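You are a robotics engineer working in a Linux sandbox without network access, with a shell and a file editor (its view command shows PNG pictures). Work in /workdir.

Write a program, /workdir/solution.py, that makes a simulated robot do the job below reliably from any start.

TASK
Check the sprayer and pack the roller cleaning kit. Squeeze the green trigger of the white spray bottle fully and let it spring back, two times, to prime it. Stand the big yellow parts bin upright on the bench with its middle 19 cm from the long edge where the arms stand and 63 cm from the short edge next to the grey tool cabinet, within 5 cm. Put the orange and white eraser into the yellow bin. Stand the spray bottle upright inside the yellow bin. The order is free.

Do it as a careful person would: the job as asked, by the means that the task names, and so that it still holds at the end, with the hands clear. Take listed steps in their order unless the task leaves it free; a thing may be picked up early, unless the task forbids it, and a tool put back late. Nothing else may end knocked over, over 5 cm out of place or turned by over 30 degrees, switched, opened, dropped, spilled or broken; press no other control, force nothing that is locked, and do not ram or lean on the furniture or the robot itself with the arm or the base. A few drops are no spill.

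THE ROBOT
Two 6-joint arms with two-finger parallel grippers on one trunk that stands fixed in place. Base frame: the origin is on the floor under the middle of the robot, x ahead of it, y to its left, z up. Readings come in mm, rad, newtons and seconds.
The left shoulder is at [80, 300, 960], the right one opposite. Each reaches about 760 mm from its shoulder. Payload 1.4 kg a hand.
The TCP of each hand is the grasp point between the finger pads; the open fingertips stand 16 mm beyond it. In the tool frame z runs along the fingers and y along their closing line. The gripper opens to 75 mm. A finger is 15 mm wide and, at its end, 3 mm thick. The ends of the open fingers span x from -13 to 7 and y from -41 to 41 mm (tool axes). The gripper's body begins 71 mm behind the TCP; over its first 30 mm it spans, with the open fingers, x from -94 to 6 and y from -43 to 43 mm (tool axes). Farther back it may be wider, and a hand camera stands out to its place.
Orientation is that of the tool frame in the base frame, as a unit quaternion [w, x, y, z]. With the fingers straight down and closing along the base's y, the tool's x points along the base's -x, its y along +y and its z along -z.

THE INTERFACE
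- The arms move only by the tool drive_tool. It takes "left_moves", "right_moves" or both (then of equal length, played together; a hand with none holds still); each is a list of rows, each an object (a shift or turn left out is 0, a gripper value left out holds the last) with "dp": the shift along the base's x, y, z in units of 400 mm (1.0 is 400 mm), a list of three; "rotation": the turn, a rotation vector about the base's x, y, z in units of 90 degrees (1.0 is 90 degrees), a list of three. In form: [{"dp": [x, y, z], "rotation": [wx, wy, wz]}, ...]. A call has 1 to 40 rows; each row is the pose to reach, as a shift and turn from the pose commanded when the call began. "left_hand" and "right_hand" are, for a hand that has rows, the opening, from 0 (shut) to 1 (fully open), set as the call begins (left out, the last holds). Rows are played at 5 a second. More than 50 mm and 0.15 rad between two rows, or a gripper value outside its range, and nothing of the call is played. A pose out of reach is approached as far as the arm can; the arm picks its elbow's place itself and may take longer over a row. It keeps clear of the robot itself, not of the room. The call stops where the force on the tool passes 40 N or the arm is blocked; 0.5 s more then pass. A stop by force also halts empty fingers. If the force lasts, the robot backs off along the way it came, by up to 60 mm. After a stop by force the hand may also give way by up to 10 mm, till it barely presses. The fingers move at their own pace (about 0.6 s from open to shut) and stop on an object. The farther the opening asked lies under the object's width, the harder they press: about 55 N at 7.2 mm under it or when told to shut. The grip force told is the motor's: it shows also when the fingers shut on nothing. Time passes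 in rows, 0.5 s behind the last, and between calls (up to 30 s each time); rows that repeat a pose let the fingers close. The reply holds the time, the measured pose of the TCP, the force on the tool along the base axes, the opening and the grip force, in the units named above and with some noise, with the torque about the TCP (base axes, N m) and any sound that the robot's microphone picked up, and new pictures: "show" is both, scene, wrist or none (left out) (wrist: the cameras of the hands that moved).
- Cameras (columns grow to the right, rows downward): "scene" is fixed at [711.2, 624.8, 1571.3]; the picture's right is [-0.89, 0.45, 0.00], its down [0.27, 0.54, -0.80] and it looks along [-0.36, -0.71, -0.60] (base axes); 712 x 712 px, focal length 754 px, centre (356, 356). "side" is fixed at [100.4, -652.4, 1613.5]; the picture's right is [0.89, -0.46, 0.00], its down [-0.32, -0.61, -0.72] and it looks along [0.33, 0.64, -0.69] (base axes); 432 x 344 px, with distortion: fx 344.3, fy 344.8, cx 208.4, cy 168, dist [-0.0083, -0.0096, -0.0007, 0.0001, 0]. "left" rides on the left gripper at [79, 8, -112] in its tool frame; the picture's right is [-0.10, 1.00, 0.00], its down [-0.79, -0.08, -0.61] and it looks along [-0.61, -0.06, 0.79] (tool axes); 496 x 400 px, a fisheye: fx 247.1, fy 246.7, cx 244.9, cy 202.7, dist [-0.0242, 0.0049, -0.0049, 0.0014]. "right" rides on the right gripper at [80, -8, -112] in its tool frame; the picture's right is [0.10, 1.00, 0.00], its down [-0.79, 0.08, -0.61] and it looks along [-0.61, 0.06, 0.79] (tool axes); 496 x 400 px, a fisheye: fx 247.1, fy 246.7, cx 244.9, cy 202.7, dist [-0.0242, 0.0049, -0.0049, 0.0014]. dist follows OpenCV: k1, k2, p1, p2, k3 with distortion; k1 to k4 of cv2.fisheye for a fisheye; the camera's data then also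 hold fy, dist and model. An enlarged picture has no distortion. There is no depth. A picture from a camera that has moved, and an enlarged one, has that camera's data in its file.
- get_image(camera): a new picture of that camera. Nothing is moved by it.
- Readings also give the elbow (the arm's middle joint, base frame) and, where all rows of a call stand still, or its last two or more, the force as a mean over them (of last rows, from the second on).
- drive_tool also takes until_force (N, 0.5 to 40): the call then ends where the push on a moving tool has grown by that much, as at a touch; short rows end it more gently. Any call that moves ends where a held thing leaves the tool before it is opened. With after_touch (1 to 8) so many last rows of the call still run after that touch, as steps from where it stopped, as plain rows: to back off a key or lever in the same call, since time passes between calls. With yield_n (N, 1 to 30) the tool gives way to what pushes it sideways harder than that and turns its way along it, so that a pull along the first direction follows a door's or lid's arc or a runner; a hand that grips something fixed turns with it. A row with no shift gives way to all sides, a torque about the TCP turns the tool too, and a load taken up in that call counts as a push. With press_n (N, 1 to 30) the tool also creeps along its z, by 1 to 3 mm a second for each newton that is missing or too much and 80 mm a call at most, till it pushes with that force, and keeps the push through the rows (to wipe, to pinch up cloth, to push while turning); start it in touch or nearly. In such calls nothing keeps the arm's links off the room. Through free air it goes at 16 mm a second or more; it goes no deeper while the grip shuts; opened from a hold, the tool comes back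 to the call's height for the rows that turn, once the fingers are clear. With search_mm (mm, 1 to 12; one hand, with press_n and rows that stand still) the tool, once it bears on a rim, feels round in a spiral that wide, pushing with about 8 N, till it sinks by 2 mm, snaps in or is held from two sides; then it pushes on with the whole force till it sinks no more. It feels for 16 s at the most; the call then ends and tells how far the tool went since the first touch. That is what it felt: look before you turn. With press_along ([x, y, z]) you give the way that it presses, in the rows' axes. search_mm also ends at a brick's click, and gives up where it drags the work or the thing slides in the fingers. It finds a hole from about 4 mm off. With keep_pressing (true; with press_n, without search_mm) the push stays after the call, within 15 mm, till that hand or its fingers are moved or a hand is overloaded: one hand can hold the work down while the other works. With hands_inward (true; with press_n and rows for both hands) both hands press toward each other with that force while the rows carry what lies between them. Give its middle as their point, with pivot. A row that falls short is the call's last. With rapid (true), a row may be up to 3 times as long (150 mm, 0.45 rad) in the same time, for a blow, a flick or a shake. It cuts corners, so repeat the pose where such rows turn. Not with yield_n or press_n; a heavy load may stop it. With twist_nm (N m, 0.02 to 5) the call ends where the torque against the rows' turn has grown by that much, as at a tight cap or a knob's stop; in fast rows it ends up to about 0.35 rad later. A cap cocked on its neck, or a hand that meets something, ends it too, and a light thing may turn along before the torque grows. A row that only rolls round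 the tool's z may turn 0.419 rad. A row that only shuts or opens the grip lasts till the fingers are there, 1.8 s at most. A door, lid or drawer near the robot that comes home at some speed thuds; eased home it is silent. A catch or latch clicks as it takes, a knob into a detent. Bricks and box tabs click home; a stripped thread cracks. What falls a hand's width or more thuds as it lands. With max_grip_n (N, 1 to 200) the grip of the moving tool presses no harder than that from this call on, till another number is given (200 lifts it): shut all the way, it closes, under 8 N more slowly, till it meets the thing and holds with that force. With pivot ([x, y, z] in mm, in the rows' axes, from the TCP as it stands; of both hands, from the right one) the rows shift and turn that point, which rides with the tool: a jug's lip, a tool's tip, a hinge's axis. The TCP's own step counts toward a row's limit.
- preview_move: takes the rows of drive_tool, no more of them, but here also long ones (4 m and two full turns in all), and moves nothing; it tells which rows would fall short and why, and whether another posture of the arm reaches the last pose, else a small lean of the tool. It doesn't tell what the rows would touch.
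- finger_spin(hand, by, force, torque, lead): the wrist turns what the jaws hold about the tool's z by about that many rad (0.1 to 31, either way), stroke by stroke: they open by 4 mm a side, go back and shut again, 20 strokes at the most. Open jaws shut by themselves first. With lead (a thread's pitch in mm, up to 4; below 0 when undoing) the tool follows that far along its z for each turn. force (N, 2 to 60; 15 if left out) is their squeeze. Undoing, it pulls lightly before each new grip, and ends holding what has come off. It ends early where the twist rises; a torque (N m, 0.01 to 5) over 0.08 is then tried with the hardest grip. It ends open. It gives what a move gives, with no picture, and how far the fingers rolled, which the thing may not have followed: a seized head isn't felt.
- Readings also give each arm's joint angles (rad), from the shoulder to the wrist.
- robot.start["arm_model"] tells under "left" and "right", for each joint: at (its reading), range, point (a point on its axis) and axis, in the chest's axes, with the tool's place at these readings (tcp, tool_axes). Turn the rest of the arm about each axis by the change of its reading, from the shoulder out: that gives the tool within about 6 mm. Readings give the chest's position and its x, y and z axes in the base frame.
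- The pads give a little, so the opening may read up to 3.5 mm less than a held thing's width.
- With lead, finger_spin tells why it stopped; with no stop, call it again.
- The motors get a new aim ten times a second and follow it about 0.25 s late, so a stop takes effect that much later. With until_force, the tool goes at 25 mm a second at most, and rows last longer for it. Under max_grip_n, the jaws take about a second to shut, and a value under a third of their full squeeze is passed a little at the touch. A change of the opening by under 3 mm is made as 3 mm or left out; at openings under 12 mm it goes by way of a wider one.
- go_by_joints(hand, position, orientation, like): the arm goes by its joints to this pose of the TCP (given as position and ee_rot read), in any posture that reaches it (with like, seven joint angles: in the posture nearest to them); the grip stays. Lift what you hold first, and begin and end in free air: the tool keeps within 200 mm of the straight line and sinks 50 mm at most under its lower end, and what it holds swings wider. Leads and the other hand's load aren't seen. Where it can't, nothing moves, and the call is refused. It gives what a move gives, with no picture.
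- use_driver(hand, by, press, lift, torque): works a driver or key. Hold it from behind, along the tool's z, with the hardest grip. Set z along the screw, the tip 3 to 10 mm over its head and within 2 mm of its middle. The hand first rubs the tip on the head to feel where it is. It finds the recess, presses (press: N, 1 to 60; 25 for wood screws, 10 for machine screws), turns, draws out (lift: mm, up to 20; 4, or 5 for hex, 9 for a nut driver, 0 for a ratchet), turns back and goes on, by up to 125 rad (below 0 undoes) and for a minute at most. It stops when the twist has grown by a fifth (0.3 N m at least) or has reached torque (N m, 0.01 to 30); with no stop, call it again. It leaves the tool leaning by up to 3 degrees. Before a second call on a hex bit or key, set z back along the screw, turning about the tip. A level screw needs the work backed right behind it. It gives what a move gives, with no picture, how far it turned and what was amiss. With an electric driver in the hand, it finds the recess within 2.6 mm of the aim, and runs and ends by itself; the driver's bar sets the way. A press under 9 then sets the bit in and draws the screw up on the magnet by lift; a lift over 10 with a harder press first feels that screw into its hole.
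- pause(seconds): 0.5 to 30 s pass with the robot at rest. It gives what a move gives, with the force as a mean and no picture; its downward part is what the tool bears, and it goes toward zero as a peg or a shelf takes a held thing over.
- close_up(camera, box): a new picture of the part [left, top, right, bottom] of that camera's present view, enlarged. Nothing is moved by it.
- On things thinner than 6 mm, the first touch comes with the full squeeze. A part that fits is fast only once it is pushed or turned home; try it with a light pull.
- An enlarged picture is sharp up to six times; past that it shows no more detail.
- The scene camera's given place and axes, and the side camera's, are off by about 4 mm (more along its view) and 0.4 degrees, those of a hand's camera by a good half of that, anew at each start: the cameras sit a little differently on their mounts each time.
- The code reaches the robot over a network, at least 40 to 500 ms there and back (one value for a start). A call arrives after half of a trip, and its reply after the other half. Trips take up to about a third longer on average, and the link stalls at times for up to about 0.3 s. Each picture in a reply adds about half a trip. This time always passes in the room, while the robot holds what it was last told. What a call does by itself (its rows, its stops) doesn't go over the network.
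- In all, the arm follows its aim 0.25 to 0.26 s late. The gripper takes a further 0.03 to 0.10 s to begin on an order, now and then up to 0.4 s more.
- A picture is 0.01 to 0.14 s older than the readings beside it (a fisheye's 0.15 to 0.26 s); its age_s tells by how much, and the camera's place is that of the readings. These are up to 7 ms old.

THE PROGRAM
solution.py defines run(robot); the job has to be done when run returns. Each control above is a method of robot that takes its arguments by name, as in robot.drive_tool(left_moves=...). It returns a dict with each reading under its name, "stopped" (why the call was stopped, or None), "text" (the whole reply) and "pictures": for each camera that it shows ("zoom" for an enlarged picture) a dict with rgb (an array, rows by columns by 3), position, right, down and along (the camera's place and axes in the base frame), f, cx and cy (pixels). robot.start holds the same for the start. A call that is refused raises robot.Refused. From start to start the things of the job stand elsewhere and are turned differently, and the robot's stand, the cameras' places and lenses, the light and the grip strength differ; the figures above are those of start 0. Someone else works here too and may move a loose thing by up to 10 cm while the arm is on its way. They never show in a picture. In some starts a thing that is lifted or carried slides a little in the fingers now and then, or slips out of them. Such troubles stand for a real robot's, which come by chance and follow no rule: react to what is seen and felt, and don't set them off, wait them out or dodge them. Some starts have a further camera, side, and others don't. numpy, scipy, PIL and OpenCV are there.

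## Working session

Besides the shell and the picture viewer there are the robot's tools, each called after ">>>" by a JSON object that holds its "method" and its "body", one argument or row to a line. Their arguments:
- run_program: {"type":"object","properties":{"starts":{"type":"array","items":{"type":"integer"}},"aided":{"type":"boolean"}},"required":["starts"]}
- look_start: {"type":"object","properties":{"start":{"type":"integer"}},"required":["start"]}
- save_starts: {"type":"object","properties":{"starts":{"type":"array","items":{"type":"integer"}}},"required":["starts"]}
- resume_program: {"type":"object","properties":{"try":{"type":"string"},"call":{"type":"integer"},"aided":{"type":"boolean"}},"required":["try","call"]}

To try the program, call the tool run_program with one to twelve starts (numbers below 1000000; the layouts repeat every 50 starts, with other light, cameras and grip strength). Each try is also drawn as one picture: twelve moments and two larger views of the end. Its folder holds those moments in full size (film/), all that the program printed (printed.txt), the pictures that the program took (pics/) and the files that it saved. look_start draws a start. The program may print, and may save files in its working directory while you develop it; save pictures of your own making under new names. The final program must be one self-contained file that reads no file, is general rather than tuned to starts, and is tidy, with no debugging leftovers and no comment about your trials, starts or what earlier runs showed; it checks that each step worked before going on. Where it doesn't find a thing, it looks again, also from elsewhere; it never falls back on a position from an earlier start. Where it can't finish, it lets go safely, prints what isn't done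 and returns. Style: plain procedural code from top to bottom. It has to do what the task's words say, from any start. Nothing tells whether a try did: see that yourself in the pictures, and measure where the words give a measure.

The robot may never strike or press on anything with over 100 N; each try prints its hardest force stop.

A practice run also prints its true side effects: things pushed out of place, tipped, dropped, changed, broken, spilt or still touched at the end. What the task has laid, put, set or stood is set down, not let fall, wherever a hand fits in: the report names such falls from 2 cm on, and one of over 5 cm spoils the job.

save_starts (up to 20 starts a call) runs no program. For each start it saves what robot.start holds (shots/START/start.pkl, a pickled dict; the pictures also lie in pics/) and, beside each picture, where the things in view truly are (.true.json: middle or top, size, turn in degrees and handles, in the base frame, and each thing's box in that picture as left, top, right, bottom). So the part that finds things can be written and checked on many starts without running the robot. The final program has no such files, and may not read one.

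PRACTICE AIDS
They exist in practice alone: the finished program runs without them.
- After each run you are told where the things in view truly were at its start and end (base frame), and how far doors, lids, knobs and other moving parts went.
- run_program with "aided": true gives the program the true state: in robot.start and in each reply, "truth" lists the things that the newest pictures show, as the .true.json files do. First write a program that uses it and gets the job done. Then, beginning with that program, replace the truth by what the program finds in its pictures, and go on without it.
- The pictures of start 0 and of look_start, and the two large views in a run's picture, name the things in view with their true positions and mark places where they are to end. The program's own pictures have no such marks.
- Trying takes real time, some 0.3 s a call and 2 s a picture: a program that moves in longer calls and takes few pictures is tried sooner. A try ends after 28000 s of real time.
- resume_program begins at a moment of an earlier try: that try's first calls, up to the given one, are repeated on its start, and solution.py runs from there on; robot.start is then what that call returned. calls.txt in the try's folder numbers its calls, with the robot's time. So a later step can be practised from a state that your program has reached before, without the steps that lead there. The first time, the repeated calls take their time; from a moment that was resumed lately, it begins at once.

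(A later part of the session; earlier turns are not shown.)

```bash
cd /workdir && cat src/p6_steps.py
```

```text
# ---------------------------------------------------------------- taking and setting down

LIFT = 38.0


def easiest(cell, name, grips, stops):
    """The first of the left hand's grips that leaves ample room, else the one that leaves most; and that room."""
    pose, best = cell["places"][name], (None, -np.inf)
    for grip in grips:
        room = ease(cell["arms"]["left"], [backed(pose @ grip, stops[0][0]), pose @ grip], obstacles_but(cell, name))
        best = best_of([best, (grip, room)])
        if room > 15:
            break
    note('easiest', name, best[1], None if best[0] is None else (best[0][:3, 3], best[0][:3, 2]))  #DBG
    return best


def choose_grip(cell, name, grips, stops):
    grip, room = easiest(cell, name, grips, stops)
    if room < 0:
        raise Failed(f"the {name} is out of reach")
    return grip


def reach_for(cell, hand, name, grip, opening, stops):
    """Bring the open fingers round a thing. stops: where to look, as mm short of the grip and mm of error allowed."""
    travel(cell, hand, backed(cell["places"][name] @ grip, stops[0][0]))
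    set_fingers(cell, hand, opening)
    target = home_in(cell, hand, name, [(backed(grip, short), allowed) for short, allowed in stops], grip)
    cell["engaged"][hand] = True
    go(cell, hand, [target], 12, stops[-1][1] * 0.6)
    if not near(tool_now(cell, hand), target, 12):
        raise Failed(f"the {hand} hand did not get to the {name}")


def take(cell, hand, name, opening, widths, load_n):
    """Shut the fingers on a thing and lift it a little. Gives the readings at which it stood."""
    width = set_fingers(cell, hand, 0)
    if not widths[0] < width < widths[1]:
        set_fingers(cell, hand, opening)
        raise Failed(f"the fingers did not close on the {name}")
    stood = tool_now(cell, hand)
    cell["holds"][hand] = {"name": name, "widths": widths, "opening": opening, "way back": [stood]}
    if load_n:
        bear(cell, hand, load_n)
    carry(cell, hand, [shifted(stood, LIFT * UP)], 10, 8)
    return stood


def holding(cell, hand):
    hold = cell["holds"][hand]
    return hold is not None and hold["widths"][0] < opening_now(cell, hand) < hold["widths"][1]


def check_hold(cell, hand):
    if not holding(cell, hand):
        raise Failed(f"the {cell['holds'][hand]['name']} slipped in the fingers")


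def carry(cell, hand, poses, step=20.0, within=None):
    cell["holds"][hand]["way back"][:0] = poses[::-1]
    go(cell, hand, poses, step, within)
    check_hold(cell, hand)


def set_down(cell, hand, rest):
    """Lower the held thing past where it should rest at these readings, hand its weight over and let go."""
    past = 6 + 2 * cell["loads"][hand]
    go(cell, hand, [shifted(rest, (past + 8) * UP)], 12, 5)
    follow(cell, hand, [shifted(rest, -past * UP)], 7, False)
    bear(cell, hand, 0.0)
    note_rest(cell, hand, rest)  #DBG
    let_go(cell, hand)


def let_go(cell, hand):
    bear(cell, hand, 0.0)
    set_fingers(cell, hand, cell["holds"][hand]["opening"])
    cell["holds"][hand] = None


def withdraw(cell, hand, distance=90.0):
    go(cell, hand, [backed(tool_now(cell, hand), distance)], 18)
    cell["engaged"][hand] = False


def turned_along(arm, stood, before, after):
    """The readings that keep a held thing upright when it goes from one resting pose to another.

    The hand droops in the arm's plane, so its readings have to allow for that plane's turn.
    """
    moved = after @ np.linalg.inv(before) @ stood
    droops = [turn(DROOP * forward(arm, inverse(arm, pose)[0])[2][3]) for pose in (stood, moved)]
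    axes = droops[1].T @ moved[:3, :3] @ stood[:3, :3].T @ droops[0] @ stood[:3, :3]
    return make_pose(moved[:3, 3], axes)


def on_bench(pose):
    return make_pose([pose[0, 3], pose[1, 3], BENCH_Z], turn(UP * heading(pose[:3, 0])))


# ---------------------------------------------------------------- the bench

def find_long_edge(views):
    """A pose on the long edge with x across the bench, from pictures that agree on it; else None."""
    points = []
    for view in views:
        line = long_edge_in(view)
        if line is not None:
            middle, along, _ = line
            points += ([middle - 200 * along, middle + 200 * along] if view["tool"] is None
                       else [foot_on(line, view["tool"][:3, 3])])
    while len(points) >= 2:
        x, y, _ = np.array(points).T
        slope, offset = np.polyfit(y, x, 1)
        misses = np.abs(x - offset - slope * y)
        if misses.max() < 12:
            return make_pose([offset, 0, BENCH_Z], turn(UP * heading([1, -slope])))
        points.pop(misses.argmax())
    return None


def find_short_edge(cell, along):
    """A point of the bench's right-hand end, or None, as the right hand sees it from a place by the long edge.

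    The bin in the same picture shows how the hand truly stands.
    """
    lookouts = [cell["bench"] @ make_pose([across, along, 180], hand_axes(-22, 70)) for across in range(10, -240, -30)]
    travel(cell, "right", best_of([(pose, min(10, ease(cell["arms"]["right"], [pose]))) for pose in lookouts])[0])
    view = look(cell, "right")
    tuck(cell, "right")
    known = locate(cell, "bin")
    seen, score = fit_near(view, BIN, known, 4.0, 8.0)
    if score > 0.85 and alike(BIN, seen, known, 55, 12):
        view = trued(view, seen, known)
    line = short_edge_in(view, cell["bench"])
    note('short edge: bin score', score, (seen - known)[:3, 3], line)  #DBG
    return None if line is None else foot_on(line, known[:3, 3])


def find_goal(cell):
    """Find the bench's two edges and measure the bin's place from them."""
    bench = find_long_edge(cell["first views"].values())
    if bench is None:
        bench = find_long_edge([look(cell, camera) for camera in cell["first views"]])
    if bench is None:
        raise Failed("the bench's long edge was not found")
    cell["bench"] = bench
    for lookout in (-480, -580, -400, -660):
        end = find_short_edge(cell, lookout)
        if end is not None:
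            along = apply(np.linalg.inv(bench), end)[1] + GOAL_FROM_SHORT_EDGE
            cell["mark"] = bench @ make_pose([GOAL_FROM_LONG_EDGE, along, 0])
            cell["goal"] = packing_place(cell, cell["mark"][:3, 3])
            note('short edge', end, 'GOAL', cell['goal'][:3, 3])  #DBG
            tuck(cell, "right")
            return
    raise Failed("the bench's short edge was not found")


# ---------------------------------------------------------------- the sprayer

def sprayer_grip(azimuth, along, height):
    """A level grip in the sprayer's frame, with the fingertips a little past its neck."""
    return backed(make_pose([along, 0, height], hand_axes(azimuth, 0)), 6)


TRIGGER_GRIPS = [sprayer_grip(azimuth, 14.5, 200) for azimuth in (90, -90)]
SIDE_GRIPS = [sprayer_grip(azimuth, 0, 200) for azimuth in (90, -90)]
END_GRIPS = [sprayer_grip(azimuth, 0, 206) for azimuth in (0, 180)]
SPRAYER_STOPS = [(90, 15), (35, 4)]
COLLAR_WIDTHS = (28, 37)
SPRAYER_WEIGHT_N = 6.5


def working_room(cell, pose):
    """How freely the left hand can both squeeze the sprayer and take it lengthwise, with the other work clear."""
    arm, obstacles = cell["arms"]["left"], obstacles_but(cell, "sprayer")
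    rooms = [max(ease(arm, [backed(pose @ grip, SPRAYER_STOPS[0][0]), pose @ grip], obstacles) for grip in grips)
             for grips in (TRIGGER_GRIPS, END_GRIPS)]
    gaps = [level_gap(pose, cell["places"]["eraser"]) - 150, level_gap(pose, cell["goal"]) - 380]
    return min(*rooms, min(gaps) / 3)


def take_sprayer(cell, grip):
    opening = 52 if abs(grip[1, 2]) > 0.5 else 68
    reach_for(cell, "left", "sprayer", grip, opening, SPRAYER_STOPS)
    note_seat(cell, grip)  #DBG
    stood = take(cell, "left", "sprayer", opening, COLLAR_WIDTHS, SPRAYER_WEIGHT_N)
    note_seat(cell, grip)  #DBG
    level = cell["places"]["sprayer"] @ grip
    return stood if near(stood, level, 18) else level


def leave_sprayer(cell, grip):
    """Draw the open hand away from the standing sprayer, by the way that it is seen to stand."""
    tool = tool_now(cell, "left")
    seen = see_from_hand(cell, "left", "sprayer", tool @ np.linalg.inv(grip), 3.0, 40)
    cell["places"]["sprayer"] = on_bench(upright(seen, tool[:3, 3]))
    go(cell, "left", [aim(tool, seen, backed(grip, short)) for short in (15, SPRAYER_STOPS[0][0])], 14)
    cell["engaged"]["left"] = False


def park_sprayer(cell):
    """Stand the sprayer aside, turned so that the left hand can reach both its trigger and its collar."""
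    arm, before = cell["arms"]["left"], on_bench(cell["places"]["sprayer"])
    grip = choose_grip(cell, "sprayer", END_GRIPS + SIDE_GRIPS, SPRAYER_STOPS)
    wrist = inverse(arm, before @ grip)[0][4]
    options = []
    for across, along, swing in itertools.product((140, 195), (420, 490, 560), (-45, 45)):
        spot = apply(cell["bench"], [across, along, 0])
        after = make_pose(spot, turn(UP * (bearing(cell, "left", spot) + swing - heading(grip[:3, 2]))))
        twist = abs(inverse(arm, after @ grip)[0][4] - wrist)
        options.append((min(working_room(cell, after), 12) - 2 * twist - level_gap(after, before) / 200, after))
    after = max(options, key=lambda option: option[0])[1]
    note('park at', after[:3, 3], heading(after[:3, 0]), [round(o[0]) for o in options])  #DBG
    stood = take_sprayer(cell, grip)
    rest = turned_along(arm, stood, on_bench(cell["places"]["sprayer"]), after)
    carry(cell, "left", [shifted(rest, LIFT * UP)], 16)
    note_seat(cell, grip)  #DBG
    set_down(cell, "left", rest)
    leave_sprayer(cell, grip)


def trigger_pulled(cell, grip):
    """How far the trigger is pulled, in degrees, from the left hand's picture."""
    pose = tool_now(cell, "left") @ np.linalg.inv(grip)
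    view = look_closely(cell, "left", apply(pose, SPRAYER["middle"]), 1.7 * SPRAYER["radius"])
    scores = {pulled: fit(view, sprayer_model(pulled), pose, 2.0, 3.0)[1] for pulled in (0, 10, 20)}
    note('trigger', [round(float(f), 2) for f in scores.values()], _ST.get('cleaner spray trigger', {}).get('now'))  #DBG
    return max(scores, key=scores.get)


def prime_sprayer(cell):
    """Pinch trigger and collar together, to the stop, and let the trigger spring back, twice in all."""
    for needed in (5, 5, 2):
        if working_room(cell, cell["places"]["sprayer"]) < needed:
            park_sprayer(cell)
    grip = choose_grip(cell, "sprayer", TRIGGER_GRIPS, SPRAYER_STOPS)
    reach_for(cell, "left", "sprayer", grip, 75, SPRAYER_STOPS)
    while cell["squeezes"] < SQUEEZES:
        width = set_fingers(cell, "left", 0, 7)
        clicked = "click" in str(cell["now"].get("heard"))
        full = clicked or (45 < width < 54 and trigger_pulled(cell, grip) == 20)
        trigger_pulled(cell, grip)  #DBG
        set_fingers(cell, "left", 75, 7)
        if not full:
            raise Failed("the trigger was not pulled fully")
        cell["squeezes"] += 1
        if trigger_pulled(cell, grip) > 0:
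            raise Failed("the trigger has not sprung back")
    leave_sprayer(cell, grip)


# ---------------------------------------------------------------- the bin

def wall_grip(middle, azimuth, dip, early):
    """A grip on a wall of the bin, so many mm before the middle of its rim, leaning along the wall."""
    axes = hand_axes(azimuth, dip)
    return make_pose(middle - early * direction(azimuth) - 25 * UP - 16 * axes[:, 2], axes)


WALL_GRIPS = ([wall_grip([0, side * 72.8, 125], azimuth, dip, early)
               for dip, early in ((62, 0), (48, 55), (38, 62)) for side in (-1, 1) for azimuth in (0, 180)]
              + [wall_grip([-113, 0, 125], azimuth, dip, early)
                 for dip, early in ((62, 0), (48, 20), (38, 28)) for azimuth in (90, -90)]
              + [wall_grip([113, 0, 72], azimuth, 62, -8) for azimuth in (90, -90)])
BIN_STOPS = [(80, 8)]
WALL_WIDTHS = (SHUT, 13)
BIN_WEIGHT_N = 2.5
BIN_FLOOR = 3.5


def eraser_grip(azimuth, dip):
    """A grip on the eraser with the fingertips just over the bench; across it, a little past its middle."""
    axes = hand_axes(azimuth, dip)
    ahead = 12 if azimuth % 180 == 0 else 0
    tips = axes @ [7, 0, 16] * UP + axes @ [0, 0, 12] * (1 - UP)
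    return make_pose(ahead * direction(azimuth) + UP * 1.5 - tips, axes)


ERASER_LAY = make_pose([63, 0, 3], turn(UP * 180)) @ eraser_grip(0, 56)
ERASER_GATE = make_pose([62, 0, 110], hand_axes(180, 48))
BIN_APPROACH = shifted(ERASER_GATE, [95, 0, 30])
BIN_LOOKOUT = make_pose([90, 0, 195], hand_axes(180, 40, 90))
OVER_FRONT = 116.0


def sprayer_way(spot):
    """The tool's poses in the bin's frame from beside the low front, over it, to the sprayer's standing on a spot."""
    feet = [(215, -75, LIFT), (195, -28, OVER_FRONT), (110, 0, OVER_FRONT), (30, spot[1] / 2, OVER_FRONT),
            (*spot, 50), (*spot, 3)]
    return [make_pose(foot, turn(UP * 180)) @ END_GRIPS[0] for foot in feet]


def packing_room(cell, pose):
    """How freely the left hand can pack the bin at this pose."""
    ways = (sprayer_way((-55, 0)), [BIN_LOOKOUT], [BIN_APPROACH, ERASER_GATE, ERASER_LAY])
    return min(ease(cell["arms"]["left"], [pose @ step for step in way]) for way in ways)


def packing_place(cell, middle):
    """The bin's pose at its place: low front toward the left arm, and as little nearer to that as packing needs."""
    facing = bearing(cell, "left", middle) + 180
    for nearer in range(6, 27, 4):
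        pose = make_pose(middle + nearer * direction(facing), turn(UP * facing))
        if packing_room(cell, pose) > 21:
            break
    note('nearer', nearer, middle)  #DBG
    return pose


def bin_way(before, after, twist):
    """Poses of the bin from one place to another, turning by twist degrees on the way."""
    return [make_pose(before[:3, 3] + part * (after - before)[:3, 3], turn(UP * part * twist) @ before[:3, :3])
            for part in np.linspace(0, 1, 7)]


def free_grips(cell, pose, room):
    """The numbers of the wall grips that leave the right arm this much room to take or leave the bin at a pose."""
    arm, obstacles = cell["arms"]["right"], obstacles_but(cell, "bin")
    return {number for number, grip in enumerate(WALL_GRIPS)
            if ease(arm, [backed(pose @ grip, BIN_STOPS[0][0]), pose @ grip], obstacles) > room}


def bin_targets(cell):
    """Poses to bring the bin to, with their grips: at its goal, then at stages ever more changes of grip from there."""
    goal, onward = cell["goal"], set()
    for swing in (0, 12, -12, 24, -24, 36):
        end = goal @ make_pose([0, 0, 0], turn(UP * swing))
        if packing_room(cell, end) > min(8, packing_room(cell, goal) - 1):
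            grips = free_grips(cell, end, 5)
            onward |= grips
            yield end, grips
    stages = [shifted(goal, cell["bench"][:3, :3] @ [-50, along, 0]) @ make_pose([0, 0, 0], turn(UP * (15 + swing)))
              for swing in sorted(range(180, -180, -15), key=abs) for along in (-115, -230)]
    waiting = ((stage, free_grips(cell, stage, 9)) for stage in stages)
    for _ in range(3):
        later, reached = [], set()
        for stage, grips in waiting:
            if not grips & onward:
                later.append((stage, grips))
            elif not alike(BIN, stage, cell["places"]["bin"], 30, 12):
                reached |= grips
                yield stage, grips
        waiting, onward = later, reached


def plan_bin_move(cell):
    """A grip and a way for the first of the fewest moves that bring the bin to its goal, facing the left arm."""
    arm, before = cell["arms"]["right"], on_bench(cell["places"]["bin"])
    at_hand = free_grips(cell, before, 3)
    for end, grips in bin_targets(cell):
        way = bin_way(before, end, wrap(heading(end[:3, 0]) - heading(before[:3, 0])))
        for grip in (WALL_GRIPS[number] for number in sorted(grips & at_hand)):
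            if ease(arm, [shifted(pose @ grip, LIFT * UP) for pose in way[::-1]], obstacles_but(cell, "bin")) > 5:
                note('bin plan', [k for k, g in enumerate(WALL_GRIPS) if g is grip], way[-1][:3, 3], heading(way[0][:3, 0]), heading(way[-1][:3, 0]))  #DBG
                return grip, way
    raise Failed("no way was found to move the bin")


def bin_is_placed(cell):
    pose = on_bench(cell["places"]["bin"])
    return level_gap(pose, cell["goal"]) < 20 and level_gap(pose, cell["mark"]) < 35 and packing_room(cell, pose) > 0


def move_bin(cell):
    """Take the bin by a side wall with the right hand, carry it to its goal or a stage nearer, and look at it."""
    grip, way = plan_bin_move(cell)
    reach_for(cell, "right", "bin", grip, 50, BIN_STOPS)
    before = on_bench(cell["places"]["bin"])
    stood = take(cell, "right", "bin", 40, WALL_WIDTHS, BIN_WEIGHT_N)
    twist = wrap(heading(way[1][:3, 0]) - heading(way[0][:3, 0])) * (len(way) - 1)
    twist += wrap(heading(way[0][:3, 0]) - heading(before[:3, 0]))
    rests = [turned_along(cell["arms"]["right"], stood, before, pose) for pose in bin_way(before, way[-1], twist)]
    carry(cell, "right", [shifted(rest, LIFT * UP) for rest in rests[1:]], 20)
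    set_down(cell, "right", rests[-1])
    withdraw(cell, "right", 85)
    seen = see_from_hand(cell, "right", "bin", way[-1])
    cell["places"]["bin"] = on_bench(upright(seen, tool_now(cell, "right")[:3, 3]))
    tuck(cell, "right")


def place_bin(cell):
    """Move the bin until it is seen at its place. From then on the resting right hand keeps it in view."""
    for _ in range(5):
        if bin_is_placed(cell):
            cell["watched"] = see_from_hand(cell, "right", "bin", cell["places"]["bin"])
            return
        move_bin(cell)
    raise Failed("the bin could not be stood at its place")


def bin_has_stayed(cell):
    return cell["watched"] is not None and glimpse(cell, "right", "bin", cell["watched"], 0.5, 12) is not None


def check_bin(cell):
    if not bin_has_stayed(cell):
        raise Failed("the bin has been moved")


# ---------------------------------------------------------------- packing

ERASER_GRIPS = [eraser_grip(azimuth, dip) for azimuths in ((0, 180), (90, -90))
                for dip in (56, 64, 48, 72) for azimuth in azimuths]
ERASER_STOPS = [(80, 15), (30, 4)]


def is_inside(pose):
    """Whether a pose in the bin's frame is over its floor."""
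    return abs(pose[0, 3]) < 105 and abs(pose[1, 3]) < 65


def inspect_bin(cell):
    """Look into the bin with the left hand. Gives the eraser's pose in the bin's frame, or None."""
    pose = on_bench(cell["places"]["bin"])
    travel(cell, "left", pose @ BIN_LOOKOUT)
    about = tool_now(cell, "left")[:3, 3]
    seen = see_from_hand(cell, "left", "bin", pose)
    cell["places"]["bin"] = on_bench(upright(seen, about))
    view = look_closely(cell, "left", apply(seen, [30, 0, 0]), 130)
    eraser, score = search(view, ERASER, [make_pose(UP * apply(seen, [60, 0, 3])[2])])
    note_fit(cell, 'eraser', view, eraser, score)  #DBG
    if score < 0.45:
        return None
    inside = np.linalg.inv(seen) @ eraser
    middle, camera = apply(inside, ERASER["middle"]), apply(np.linalg.inv(seen), view["position"])
    note('eraser in bin frame raw', inside[:3, 3], heading(inside[:3, 0]))  #DBG
    inside = shifted(inside, (middle - camera) * (BIN_FLOOR - inside[2, 3]) / (middle - camera)[2])
    note('eraser in bin frame', inside[:3, 3], heading(inside[:3, 0]), _inbin())  #DBG
    return inside if is_inside(inside) else None


def take_eraser(cell):
    """Pick the eraser up and hold it aside, which also clears the bin's place."""
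    crowded = level_gap(cell["places"]["eraser"], cell["places"]["sprayer"]) < 160
    if crowded and easiest(cell, "eraser", ERASER_GRIPS, ERASER_STOPS)[1] < 10:
        park_sprayer(cell)
    grip = choose_grip(cell, "eraser", ERASER_GRIPS, ERASER_STOPS)
    widths = (8, 26) if abs(grip[1, 1]) > 0.5 else (57, 66)
    reach_for(cell, "left", "eraser", grip, min(75, widths[1] + 24), ERASER_STOPS)
    take(cell, "left", "eraser", widths[1] + 6, widths, 0.0)
    spot = cell["goal"][:3, 3] + cell["bench"][:3, :3] @ [-105, 315, 0]
    aside = make_pose(spot, turn(UP * (bearing(cell, "left", spot) - 20))) @ eraser_grip(0, 56)
    carry(cell, "left", [shifted(aside, LIFT * UP)])
    cell["holds"]["left"]["way back"] = [shifted(aside, LIFT * UP), aside]


def lay_eraser(cell):
    """Bring the held eraser over the bin's low front and lower it just behind that."""
    check_bin(cell)
    tool = tool_now(cell, "left")
    beside, approach = (cell["places"]["bin"] @ shifted(BIN_APPROACH, shift) for shift in ([30, -80, 0], 0))
    carry(cell, "left", [shifted(tool, UP * (approach - tool)[2, 3]), beside, approach], 28)
    cell["look into bin"] = True
    rest = home_in(cell, "left", "bin", [(ERASER_GATE, 6)], ERASER_LAY)
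    check_hold(cell, "left")
    set_down(cell, "left", rest)
    withdraw(cell, "left", 110)


def free_spot(eraser):
    """Where in the bin the sprayer stands farthest from the eraser and the walls."""
    foot = np.array(ring(52, 29, 6, 0.8))
    spots = list(itertools.product(range(-50, 20, 4), range(-32, 33, 4)))
    gaps = [min(distance_to(ERASER, eraser, foot + [x, y, 0]).min() + 2, x + 50, 0.6 * (38 - abs(y)))
            for x, y in spots]
    note('free spot', spots[int(np.argmax(gaps))], max(gaps))  #DBG
    return spots[int(np.argmax(gaps))]


def sprayer_is_in_bin(cell):
    return is_inside(np.linalg.inv(cell["places"]["bin"]) @ cell["places"]["sprayer"])


def pack_sprayer(cell):
    """Take the sprayer lengthwise, bring it in over the low front and stand it behind the eraser."""
    arm, spot, fell_in = cell["arms"]["left"], free_spot(cell["eraser in bin"]), sprayer_is_in_bin(cell)
    if not fell_in and easiest(cell, "sprayer", END_GRIPS, SPRAYER_STOPS)[1] < 3:
        park_sprayer(cell)
    grip = choose_grip(cell, "sprayer", END_GRIPS, SPRAYER_STOPS)
    stood = take_sprayer(cell, grip)
    before = on_bench(cell["places"]["sprayer"])
    beside, *over, rest = (turned_along(arm, stood, before, cell["places"]["bin"] @ step @ np.linalg.inv(grip))
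                           for step in sprayer_way(spot))
    if not fell_in:
        carry(cell, "left", [beside], 18)
        check_bin(cell)
        note_seat(cell, grip)  #DBG
        carry(cell, "left", over, 14, 10)
        note_seat(cell, grip)  #DBG
    set_down(cell, "left", rest)
    leave_sprayer(cell, grip)
    cell["sprayer packed"] = True
    tuck(cell, "left")


# ---------------------------------------------------------------- the job

def get_ready(cell):
    """Draw both hands back from the bench, round what stands near them, and see how the left hand's camera sits."""
    for name in ("bin", "sprayer"):
        pose, score = best_of([spot_with(cell, camera, name) for camera in cell["fixed cameras"]] + [(None, 0.4)])
        if pose is not None:
            cell["places"][name] = pose
    for hand in cell["arms"]:
        go(cell, hand, way_out(cell, hand), 25)
    for azimuth, dip in ((0, -10), (-20, -20), (20, -5)):
        go(cell, "left", [tucked(cell, "left", azimuth, dip)])
        if measure_mount(cell, "left"):
            break
    go(cell, "left", [tucked(cell, "left")])
    cell["ready"] = True


def work(cell):
    """Do what is still to be done, going by where the things are found to be now."""
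    if not cell["ready"]:
        get_ready(cell)
    if not bin_has_stayed(cell):
        cell["watched"] = None
        locate(cell, "bin")
    if not holding(cell, "left"):
        locate(cell, "sprayer")
    if cell["goal"] is None:
        find_goal(cell)
    if not holding(cell, "left") and not cell["look into bin"]:
        locate(cell, "eraser")
        if cell["squeezes"] < SQUEEZES:
            prime_sprayer(cell)
        take_eraser(cell)
    if cell["watched"] is None:
        place_bin(cell)
    if holding(cell, "left"):
        lay_eraser(cell)
    if cell["eraser in bin"] is None:
        cell["eraser in bin"] = inspect_bin(cell)
    if cell["eraser in bin"] is None:
        cell["look into bin"] = False
        raise Failed("the eraser is not in the bin")
    if not cell["sprayer packed"]:
        check_bin(cell)
        pack_sprayer(cell)
        locate(cell, "sprayer")
    check_bin(cell)
    if not sprayer_is_in_bin(cell):
        cell["sprayer packed"] = False
        raise Failed("the sprayer does not stand in the bin")
    note_look(cell)  #DBG


def free_hand(cell, hand, keep):
    """Go back the way that the hand came, set down what it holds unless that is to be kept, and draw back."""
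    hold = cell["holds"][hand]
    if hold is not None and opening_now(cell, hand) > SHUT:
        *way, rest = hold["way back"]
        if way:
            go(cell, hand, way[np.argmin([level_gap(pose, tool_now(cell, hand)) for pose in way]):], 18)
        hold["way back"] = way[-1:] + [rest]
        if hold["name"] == keep and holding(cell, hand):
            return
        set_down(cell, hand, rest)
    elif hold is not None:
        let_go(cell, hand)
    if cell["engaged"][hand]:
        withdraw(cell, hand)
    tuck(cell, hand)


def run(robot):
    start, hands = robot.start, ("left", "right")
    cell = {"robot": robot, "now": start, "ready": False, "places": {}, "goal": None, "watched": None, "squeezes": 0,
            "look into bin": False, "eraser in bin": None, "sprayer packed": False, "misses": dict.fromkeys(MODELS, 0),
            "arms": {hand: read_arm(start, hand) for hand in hands},
            "mounts": {hand: np.zeros(3) for hand in hands}, "loads": dict.fromkeys(hands, 0.0),
            "holds": dict.fromkeys(hands), "engaged": dict.fromkeys(hands, False),
            "fixed cameras": [camera for camera in ("scene", "side") if camera in start["pictures"]]}
    cell["commands"] = {hand: tool_now(cell, hand) for hand in hands}
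    cell["gains"] = {camera: white_balance(picture["rgb"]) for camera, picture in start["pictures"].items()}
    cell["first views"] = {camera: view_of(cell, camera, picture) for camera, picture in start["pictures"].items()}
    note_begin(cell)  #DBG
    for tries_left in reversed(range(TRIES)):
        try:
            work(cell)
            print("Done: the sprayer is primed and stands, with the eraser, in the bin at its place.")
            return
        except (Failed, robot.Refused) as trouble:
            print(f"Trouble: {trouble}.")
            note('TROUBLE', trouble)  #DBG
        for hand in hands:
            try:
                free_hand(cell, hand, "eraser" if tries_left else None)
            except (Failed, robot.Refused) as trouble:
                print(f"Trouble in drawing back: {trouble}.")
                note('TROUBLE in drawing back', trouble)  #DBG
    steps = {"prime the sprayer": cell["squeezes"] >= SQUEEZES,
             "stand the bin at its place": cell["watched"] is not None,
             "put the eraser into the bin": cell["eraser in bin"] is not None,
             "stand the sprayer in the bin": cell["sprayer packed"]}
    print("Not done:", ", ".join(step for step, done in steps.items() if not done) or "the last check")
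```

```bash
cd /workdir && cat src/p4_arm.py src/p5_look.py
```

```text
# ---------------------------------------------------------------- arms

JOINTS = [0, 1, 3, 4, 5, 6]  # the readings' third angle is no joint
STIFFNESS = np.array([65.0, 65.0, 60.0, 9.0, 9.0, 9.0])  # N m per rad
MOTORS_SHARE = 0.8  # of a load on an arm that has sunk to rest; friction bears the remainder
DROOP = 3.0  # of a hand under its own weight, beyond what the motors read
SHUT = 0.3  # the opening of empty fingers
HAND_BALLS = np.array([(79, 0, -112, 24), (45, 0, -112, 10), (-43, 0, -100, 36), (-43, 0, -135, 36),
                       (-43, 0, -170, 36), (-100, 0, -167, 42)]
                      + [(x, y, -68, 20) for x in (-80, -42, -6) for y in (-38, 0, 38)], float)  # x, y, z, radius
FINGER_POINTS = [(x, side * y, z) for x, y, z in ((0, 40, 10), (5, 48, -25), (-30, 45, -25)) for side in (-1, 1)]


class Failed(Exception):
    """A step could not be done."""


def joints_now(cell, hand):
    return np.array(cell["now"][hand + "_joint angles"])[JOINTS]


def tool_now(cell, hand):
    w, x, y, z = cell["now"][hand + "_ee_rot"]
    return make_pose(cell["now"][hand + "_position"], Rotation.from_quat([x, y, z, w]).as_matrix())


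def opening_now(cell, hand):
    return cell["now"][hand + "_opening"]


def read_arm(start, hand):
    model = start["arm_model"][hand]
    chest = make_pose(start["chest position"], np.array(start["chest axes"]).T)
    tool = make_pose(model["tcp"], Rotation.from_matrix(np.array(model["tool_axes"]).T).as_matrix())
    return {"at": np.array(model["at"])[JOINTS], "range": np.array(model["range"])[JOINTS],
            "points": apply(chest, np.array(model["point"])[JOINTS]),
            "axes": unit(np.array(model["axis"])[JOINTS]) @ chest[:3, :3].T, "tool": chest @ tool}


def forward(arm, joints):
    """The tool's pose at these joint angles, with each joint's place and axis."""
    moved, points, axes = np.eye(4), [], []
    turns = Rotation.from_rotvec(arm["axes"] * (joints - arm["at"])[:, None]).as_matrix()
    for point, axis, rotation in zip(arm["points"], arm["axes"], turns):
        points.append(apply(moved, point))
        axes.append(moved[:3, :3] @ axis)
        moved = moved @ make_pose(point - rotation @ point, rotation)
    return moved @ arm["tool"], np.array(points), np.array(axes)


def inverse(arm, target, joints=None):
    """Joint angles that reach the target, and the room left: degrees to a stop or mm to full stretch (-1: none)."""
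    low, high = arm["range"].T
    if joints is None:
        swing = np.radians(heading(target[:3, 3] - arm["points"][0])) * arm["axes"][0, 2]
        joints = np.array([swing, 0.3, 1.5, 0.3, 1.57, 0.0])
    for _ in range(30):
        tool, points, axes = forward(arm, joints)
        error = np.r_[target[:3, 3] - tool[:3, 3], 3.5 * turn_vector(target[:3, :3] @ tool[:3, :3].T)]
        if np.linalg.norm(error) < 0.5:
            upper, lower, span = np.linalg.norm(points[[2, 3, 3]] - points[[1, 2, 1]], axis=1)
            return joints, min(np.degrees(np.minimum(joints - low, high - joints).min()), upper + lower - span)
        slopes = np.vstack([np.cross(axes, tool[:3, 3] - points).T, 200 * axes.T])
        change = slopes.T @ np.linalg.solve(slopes @ slopes.T + 100 * np.eye(6), error)
        joints = np.clip(joints + change / max(1.0, np.abs(change).max() / 0.5), low, high)
    return joints, -1.0


def clearance(arm, joints, obstacles):
    """The least gap of hand and forearm (fingers aside) from the bench and from (model, pose) obstacles."""
    tool, points, _ = forward(arm, joints)
    centres = np.vstack([apply(tool, HAND_BALLS[:, :3]), np.linspace(points[2], points[3], 6)])
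    radii = np.r_[HAND_BALLS[:, 3], [38] * 5, 46]
    gaps = [centres[:, 2] - BENCH_Z] + [distance_to(model, pose, centres) for model, pose in obstacles]
    return float((np.min(gaps, axis=0) - radii).min())


def free_room(arm, joints, obstacles):
    """The same as clearance, with the open fingers."""
    fingers = apply(forward(arm, joints)[0], FINGER_POINTS)
    return min(clearance(arm, joints, obstacles), fingers[:, 2].min() - BENCH_Z,
               *(distance_to(model, pose, fingers).min() for model, pose in obstacles))


def ease(arm, poses, obstacles=()):
    """How much room a run of poses leaves, at the joints' stops and at obstacles: under 0 it is not possible."""
    joints, least = None, np.inf
    for pose in poses:
        joints, slack = inverse(arm, pose, joints)
        least = min(least, slack, clearance(arm, joints, obstacles))
        if slack < 0:
            break
    return least


def between(first, second, part):
    change = turn_vector(second[:3, :3] @ first[:3, :3].T)
    return make_pose(first[:3, 3] + part * (second - first)[:3, 3], turn(part * change) @ first[:3, :3])


def spaced(poses, step):
    """Rows along a run of poses: at most step mm apart, gathering and losing speed smoothly."""
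    lengths = [max(np.linalg.norm((b - a)[:3, 3]) / step, 1e-6,
                   np.linalg.norm(turn_vector(b[:3, :3] @ a[:3, :3].T)) / min(7.0, 0.25 * step))
               for a, b in zip(poses, poses[1:])]
    marks = np.r_[0, np.cumsum(lengths)]
    count = int(np.ceil(marks[-1])) + 2 if marks[-1] > 0.5 else 1
    speeds = np.minimum(1.0, np.minimum(np.arange(1, count + 1), np.arange(count, 0, -1)) / 3)
    places = np.interp(np.cumsum(speeds) / speeds.sum() * marks[-1], marks, np.arange(len(poses)))
    index = np.minimum(places.astype(int), len(poses) - 2)
    return [between(poses[k], poses[k + 1], place - k) for k, place in zip(index, places)]


def braced(arm, pose, load_n):
    """The pose to command so that the soft arm holds this pose under a load."""
    if load_n == 0:
        return pose
    joints = inverse(arm, pose)[0]
    tool, points, axes = forward(arm, joints)
    torques = np.cross(axes, tool[:3, 3] - points)[:, 2] * load_n / 1000
    return forward(arm, joints + torques / STIFFNESS)[0] @ np.linalg.inv(tool) @ pose


def drive(cell, hand, commands):
    """Play a run of commanded poses. Raises Failed if the robot stops short."""
    commands = commands + commands[-1:]
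    while commands:
        batch, commands, origin = commands[:40], commands[40:], cell["commands"][hand]
        moves = [{"dp": ((row - origin)[:3, 3] / 400).tolist(),
                  "rotation": (turn_vector(row[:3, :3] @ origin[:3, :3].T) / 90).tolist()} for row in batch]
        cell["now"] = cell["robot"].drive_tool(**{hand + "_moves": moves})
        cell["commands"][hand] = batch[-1]
        if cell["now"]["stopped"] or any("out of reach" in reading for reading in cell["now"]):
            borne = cell["loads"][hand] if opening_now(cell, hand) > SHUT else 0.0
            cell["commands"][hand] = braced(cell["arms"][hand], tool_now(cell, hand), MOTORS_SHARE * borne)
            note('OUT OF REACH', [v for k, v in cell["now"].items() if "out of reach" in k])  #DBG
        note_move(cell, hand, moves[-1])  #DBG
        if cell["now"]["stopped"]:
            raise Failed(f"the {hand} arm was {cell['now']['stopped']}")


def follow(cell, hand, poses, step, keep_lead):
    """Move the tool through the poses. The command's lead over the tool is kept, or fades on the way."""
    rows = [braced(cell["arms"][hand], row, cell["loads"][hand])
            for row in [tool_now(cell, hand)] + spaced([tool_now(cell, hand)] + list(poses), step)]
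    command = cell["commands"][hand]
    lead = np.r_[(command - rows[0])[:3, 3], turn_vector(command[:3, :3] @ rows[0][:3, :3].T)]
    parts = np.ones(len(rows)) if keep_lead else np.linspace(1, 0, len(rows))
    cell["target"] = poses[-1]  #DBG
    drive(cell, hand, [nudged(row, part * lead, np.zeros(3)) for row, part in zip(rows, parts)][1:])


def go(cell, hand, poses, step=35.0, within=None):
    """Move the tool through the poses; with within, correct until the readings are that near to the last."""
    follow(cell, hand, poses, step, near(tool_now(cell, hand), poses[-1], 15))
    for _ in range(4 if within else 0):
        if not near(tool_now(cell, hand), poses[-1], within):
            follow(cell, hand, poses[-1:], step, True)


def bear(cell, hand, load_n):
    """Take up a load without moving; with none, hand all over to what is below and press on nothing."""
    cell["loads"][hand] = load_n
    cell["target"] = tool_now(cell, hand)  #DBG
    drive(cell, hand, spaced([cell["commands"][hand], braced(cell["arms"][hand], tool_now(cell, hand), load_n)], 10))


def set_fingers(cell, hand, opening, rows=5):
    """Open or shut the fingers with the arm at rest. Gives the opening that they come to."""
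    cell["now"] = cell["robot"].drive_tool(**{hand + "_moves": [{"dp": [0, 0, 0]}] * rows,
                                              hand + "_hand": opening / 75})
    note_move(cell, hand, None)  #DBG
    return opening_now(cell, hand)


def tucked(cell, hand, azimuth=0.0, dip=55.0, height=210.0, reach=235.0):
    """A pose with the hand drawn back toward its shoulder, clear of all that stands on the bench."""
    foot = cell["arms"][hand]["points"][0] * [1, 1, 0]
    return make_pose(foot + reach * direction(azimuth) + UP * (BENCH_Z + height), hand_axes(azimuth, dip))


def tuck(cell, hand):
    """Draw the hand back, turned far enough toward the bin's place to see it."""
    azimuth = 0.0 if cell["goal"] is None else 0.6 * bearing(cell, hand, cell["goal"][:3, 3])
    if not near(tool_now(cell, hand), tucked(cell, hand, azimuth), 12):
        travel(cell, hand, tucked(cell, hand, azimuth))


def bearing(cell, hand, point):
    return heading(point - cell["arms"][hand]["points"][0])


def obstacles_but(cell, *names):
    return [(MODELS[name], pose) for name, pose in cell["places"].items() if name not in names + ("eraser",)]


def travel(cell, hand, target, step=40.0, within=None):
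    """Go to a pose by the joints, straight or by way of the tucked pose, whichever keeps clear of things."""
    arm, obstacles = cell["arms"][hand], obstacles_but(cell)
    start, (end, slack) = joints_now(cell, hand), inverse(arm, target)
    if slack < 0:
        raise Failed(f"a pose is out of the {hand} arm's reach")
    here, there = (inverse(arm, tucked(cell, hand, bearing(cell, hand, pose[:3, 3])))[0]
                   for pose in (tool_now(cell, hand), target))
    routes = []
    for detour, stations in enumerate(([start, end], [start, there, end], [start, here, there, end])):
        route = np.vstack([np.linspace(a, b, 11)[1:] for a, b in zip(stations, stations[1:])])
        room = min(35, *(free_room(arm, joints, obstacles) for joints in route))
        routes.append(([forward(arm, joints)[0] for joints in route[:-1]], room - 4 * detour))
    go(cell, hand, best_of(routes)[0] + [target], step, within)


def way_out(cell, hand):
    """Poses from wherever the hand is to the tucked pose: up, aside and back, by the way that brushes things least."""
    arm, tool, obstacles = cell["arms"][hand], tool_now(cell, hand), obstacles_but(cell)
    azimuth, shoulder = bearing(cell, hand, tool[:3, 3]), make_pose(arm["points"][0])
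    ways = []
    drawn_in = make_pose(tool[:3, 3], tucked(cell, hand, azimuth)[:3, :3])
    for part, back, early, late in itertools.product((0.3, 0.9), (35, -10), (0, 4, -4), (0, 12, -12, 24, -24)):
        rise = max(0, BENCH_Z + 150 - tool[2, 3]) * UP - back * direction(azimuth)
        raised = np.linalg.inv(shoulder) @ shifted(between(tool, drawn_in, part), rise)
        way = [shoulder @ make_pose([0, 0, 0], turn(UP * swing)) @ raised for swing in (early, early + late)]
        way += [tucked(cell, hand, azimuth + early + late), tucked(cell, hand)]
        joints, cost = joints_now(cell, hand), abs(early) + abs(late)
        for pose in spaced([tool] + way, 25):
            joints, slack = inverse(arm, pose, joints)
            cost += np.exp((30 - free_room(arm, joints, obstacles)) / 6) + 1000 * (slack < 0)
        ways.append((way, -cost))
    return best_of(ways)[0]

# ---------------------------------------------------------------- looking

def view_of(cell, camera, picture):
    if camera not in cell["arms"]:
        return make_view(picture, cell["gains"][camera])
    tool = tool_now(cell, camera)
    view = make_view(picture, cell["gains"][camera], tool, opening_now(cell, camera))
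    view["position"] += tool[:3, :3] @ cell["mounts"][camera]
    return view


def look(cell, camera):
    reply = cell["robot"].get_image(camera=camera)
    note_picture(cell, camera, reply)  #DBG
    return view_of(cell, camera, reply["pictures"][camera])


def look_closely(cell, camera, point, radius):
    """An enlarged picture of the room round a point; the plain one where that point is not in view."""
    first = cell["first views"][camera]
    if camera in cell["arms"]:
        point = apply(first["tool"] @ np.linalg.inv(tool_now(cell, camera)), point)
    size = np.array(first["rgb"].shape[1::-1])
    centre = project(first, point)
    half = np.clip(radius / pixel_size(first, point) * size / size[1], size / 14, size / 3)
    if (centre < 0).any() or (centre > size).any():
        return look(cell, camera)
    centre = np.clip(centre, half, size - half)
    reply = cell["robot"].close_up(camera=camera, box=[int(edge) for edge in np.r_[centre - half, centre + half]])
    note_picture(cell, camera, reply)  #DBG
    return view_of(cell, camera, reply["pictures"]["zoom"])


def measure_mount(cell, hand):
    """Find how the hand's camera truly sits, from where it shows the open fingertips. Tells whether it did."""
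    tool = tool_now(cell, hand)
    view = look_closely(cell, hand, apply(tool, [7, 0, 10]), 48)
    ahead, across = np.meshgrid(np.arange(30, -10, -0.2), np.arange(-55, 55, 0.2), indexing="ij")
    flat = np.stack([np.full_like(ahead, 7.0), across, ahead], axis=-1)
    grey = sample(view["smooth"].mean(2), project(view, apply(tool, flat)))
    dark = grey < (np.percentile(grey, 2) + np.median(grey)) / 2
    patches = cv2.connectedComponents(dark.astype(np.uint8))[1]
    camera = apply(np.linalg.inv(tool), view["position"])
    rows, gaps = [], []
    for side in (-1, 1):
        roots = patches[-1][dark[-1] & (np.abs(across[-1] - side * 39) < 10)]
        if len(roots) == 0:
            return False
        finger = patches == np.bincount(roots).argmax()
        front = ahead[finger].max()
        seen = np.array([7.0, across[finger & (ahead > front - 1.5)].mean(), front])
        ray = unit(seen - camera)
        rows.append(np.eye(3) - np.outer(ray, ray))
        gaps.append(rows[-1] @ (np.array([7.0, side * (opening_now(cell, hand) / 2 + 1.2), 14.5]) - camera))
    offset = np.linalg.lstsq(np.vstack(rows), np.concatenate(gaps), rcond=None)[0]
    note('mount', offset)  #DBG
    if np.linalg.norm(offset) > 14:
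        return False
    cell["mounts"][hand] = cell["mounts"][hand] + offset
    return True


def edge_points(view, lines):
    """Where scan lines on the bench's plane, which run from outside inward, first pass onto the wood."""
    pixels = project(view, lines)
    usable = in_sight(view, pixels.reshape(-1, 2), 1e4).reshape(pixels.shape[:2])
    wood = sample(view["wood"], pixels) > 0
    plain = ~wood & (sample(view["yellow"], pixels) < 0)
    inside, outside = (np.lib.stride_tricks.sliding_window_view(part & usable, 9, axis=1).all(2)
                       for part in (wood, plain))
    first = inside & (np.cumsum(inside, axis=1) == 1)
    return lines[:, 9:-8][outside[:, :-9] & first[:, 9:]]


def straight_line(points, along):
    """The line, within 15 degrees of along, that most points lie on: a point, its direction, their number."""
    best = np.zeros(len(points), bool)
    for azimuth in heading(along) + np.arange(-15, 15.1, 0.5):
        offsets = points @ direction(azimuth + 90)
        close = np.abs(offsets[:, None] - offsets) < 4
        if len(points) and close.sum(1).max() > best.sum():
            best = close[close.sum(1).argmax()]
    if best.sum() < 8:
        return None
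    middle = points[best].mean(0)
    way = np.linalg.svd(points[best] - middle)[2][0]
    return middle, way * np.sign(way @ along), best.sum()


def long_edge_in(view):
    """The bench's edge toward the robot. From outside the wood ends at the lower rim of the top."""
    x, y = np.meshgrid(np.arange(200, 680, 2.0), np.arange(-800, 800, 8.0))
    line = straight_line(edge_points(view, np.stack([x, y, np.full_like(x, BENCH_Z)], axis=-1)), direction(90))
    if line is None or (line[0] - view["position"]) @ np.cross(line[1], UP) < 0:
        return line
    return on_level(view, project(view, line[0]), BENCH_Z - BENCH_THICKNESS) + UP * BENCH_THICKNESS, *line[1:]


def short_edge_in(view, bench):
    """The bench's right-hand end. bench: a pose on the long edge with x across the bench."""
    y, x = np.meshgrid(np.arange(-1000, -400, 2.0), np.arange(20, 260, 4.0))
    return straight_line(edge_points(view, apply(bench, np.stack([x, y, 0 * x], axis=-1))), bench[:3, 0])


def foot_on(line, point):
    middle, along, _ = line
    return middle + along * ((point - middle) @ along)


def trued(view, seen, known):
    """A hand's picture with its camera put where it must be for a thing seen in it to stand where it is known."""
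    change = known @ np.linalg.inv(seen)
    return dict(view, position=apply(change, view["position"]), axes=view["axes"] @ change[:3, :3].T,
                tool=change @ view["tool"])


def spot_with(cell, camera, name):
    """Search one camera's picture for a thing, and then an enlargement. Gives its pose and how well that fits."""
    model, rests = MODELS[name], [make_pose(UP * BENCH_Z)]
    view = look(cell, camera)
    pose, score = search(view, model, rests)
    if score > 0.3 and name != "bin":
        view = look_closely(cell, camera, apply(pose, model["middle"]), 2.0 * model["radius"])
        pose, score = best_of([search(view, model, rests), fit(view, model, pose)])
    note_fit(cell, name, view, pose, score)  #DBG
    if pose is not None and view["tool"] is not None:
        pose = upright(pose, view["tool"][:3, 3])
    return pose, score


def locate(cell, name):
    """Find a thing: with the fixed cameras, and while in doubt with the free hands' cameras from several places.

    A thing that was missed again and again is looked for from elsewhere first.
    """
    lookouts = [(camera, None) for camera in cell["fixed cameras"]]
    lookouts += [(hand, tucked(cell, hand, side * azimuth, 20 if name == "sprayer" else 60, 240))
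                 for azimuth in (-15, -45, 20) for hand, side in (("left", 1), ("right", -1))
                 if cell["holds"][hand] is None]
    pose, score, first = None, 0.0, cell["misses"][name] // 2
    for camera, lookout in lookouts[first:] + lookouts[:first]:
        if lookout is not None:
            travel(cell, camera, lookout)
        pose, score = best_of([(pose, score), spot_with(cell, camera, name)])
        if lookout is not None:
            tuck(cell, camera)
        if score > 0.85:
            break
    if score < 0.7:
        raise Failed(f"the {name} was not found")
    cell["places"][name] = pose
    return pose


def fit_near(view, model, expected, tilt, spin):
    found = fit(view, model, expected, tilt, spin)
    if found[1] > 0.85:
        return found
    return best_of([found, fit(view, model, best_shift(view, model, expected)[1], tilt, spin)])


def glimpse(cell, hand, name, expected, tilt, reach):
    """The pose of a thing near where it is expected, as the hand's camera and readings have it; else None."""
    model = MODELS[name]
    spin, least = (4.0, 0.55) if name == "sprayer" else (15.0, 0.68)
    if name == "bin":
        view = look(cell, hand)
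    else:
        view = look_closely(cell, hand, apply(expected, model["middle"]), 1.7 * model["radius"] + 0.3 * reach)
    pose, score = fit_near(view, model, expected, tilt, spin)
    note_fit(cell, name, view, pose, score)  #DBG
    return pose if score > least and alike(model, pose, expected, reach, 30) else None


def see_from_hand(cell, hand, name, expected, tilt=3.0, reach=60.0):
    pose = glimpse(cell, hand, name, expected, tilt, reach)
    if pose is None:
        cell["misses"][name] += 1
        raise Failed(f"the {name} is not where it was seen")
    return pose


def aim(tool, seen, grip):
    """The readings at which the tool stands at grip (a pose in the thing's frame), the thing being upright.

    A thing that seems to lean shows how the hand is turned against its readings; the way to it is turned back.
    """
    return make_pose((upright(seen, tool[:3, 3]) @ grip)[:3, 3], (seen @ grip)[:3, :3])


def home_in(cell, hand, name, stops, grip):
    """Close in on a grip, looking and correcting at each stop: a pose in the thing's frame and the mm allowed.

    Gives the readings at which the tool will be at the grip, and notes where the thing stands.
    """
    tool = tool_now(cell, hand)
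    seen = see_from_hand(cell, hand, name, cell["places"][name])
    for stop, allowed in stops:
        for _ in range(3):
            target = aim(tool, seen, stop)
            note('  home_in', allowed, 'off', (np.linalg.inv(tool) @ target)[:3, 3], turn_vector((np.linalg.inv(tool) @ target)[:3, :3]))  #DBG
            if near(tool, target, allowed):
                break
            go(cell, hand, [target], 18, allowed)
            tool = tool_now(cell, hand)
            seen = see_from_hand(cell, hand, name, target @ np.linalg.inv(stop), 1.0, 25)
    cell["places"][name] = upright(seen, tool[:3, 3])
    return aim(tool, seen, grip)
```

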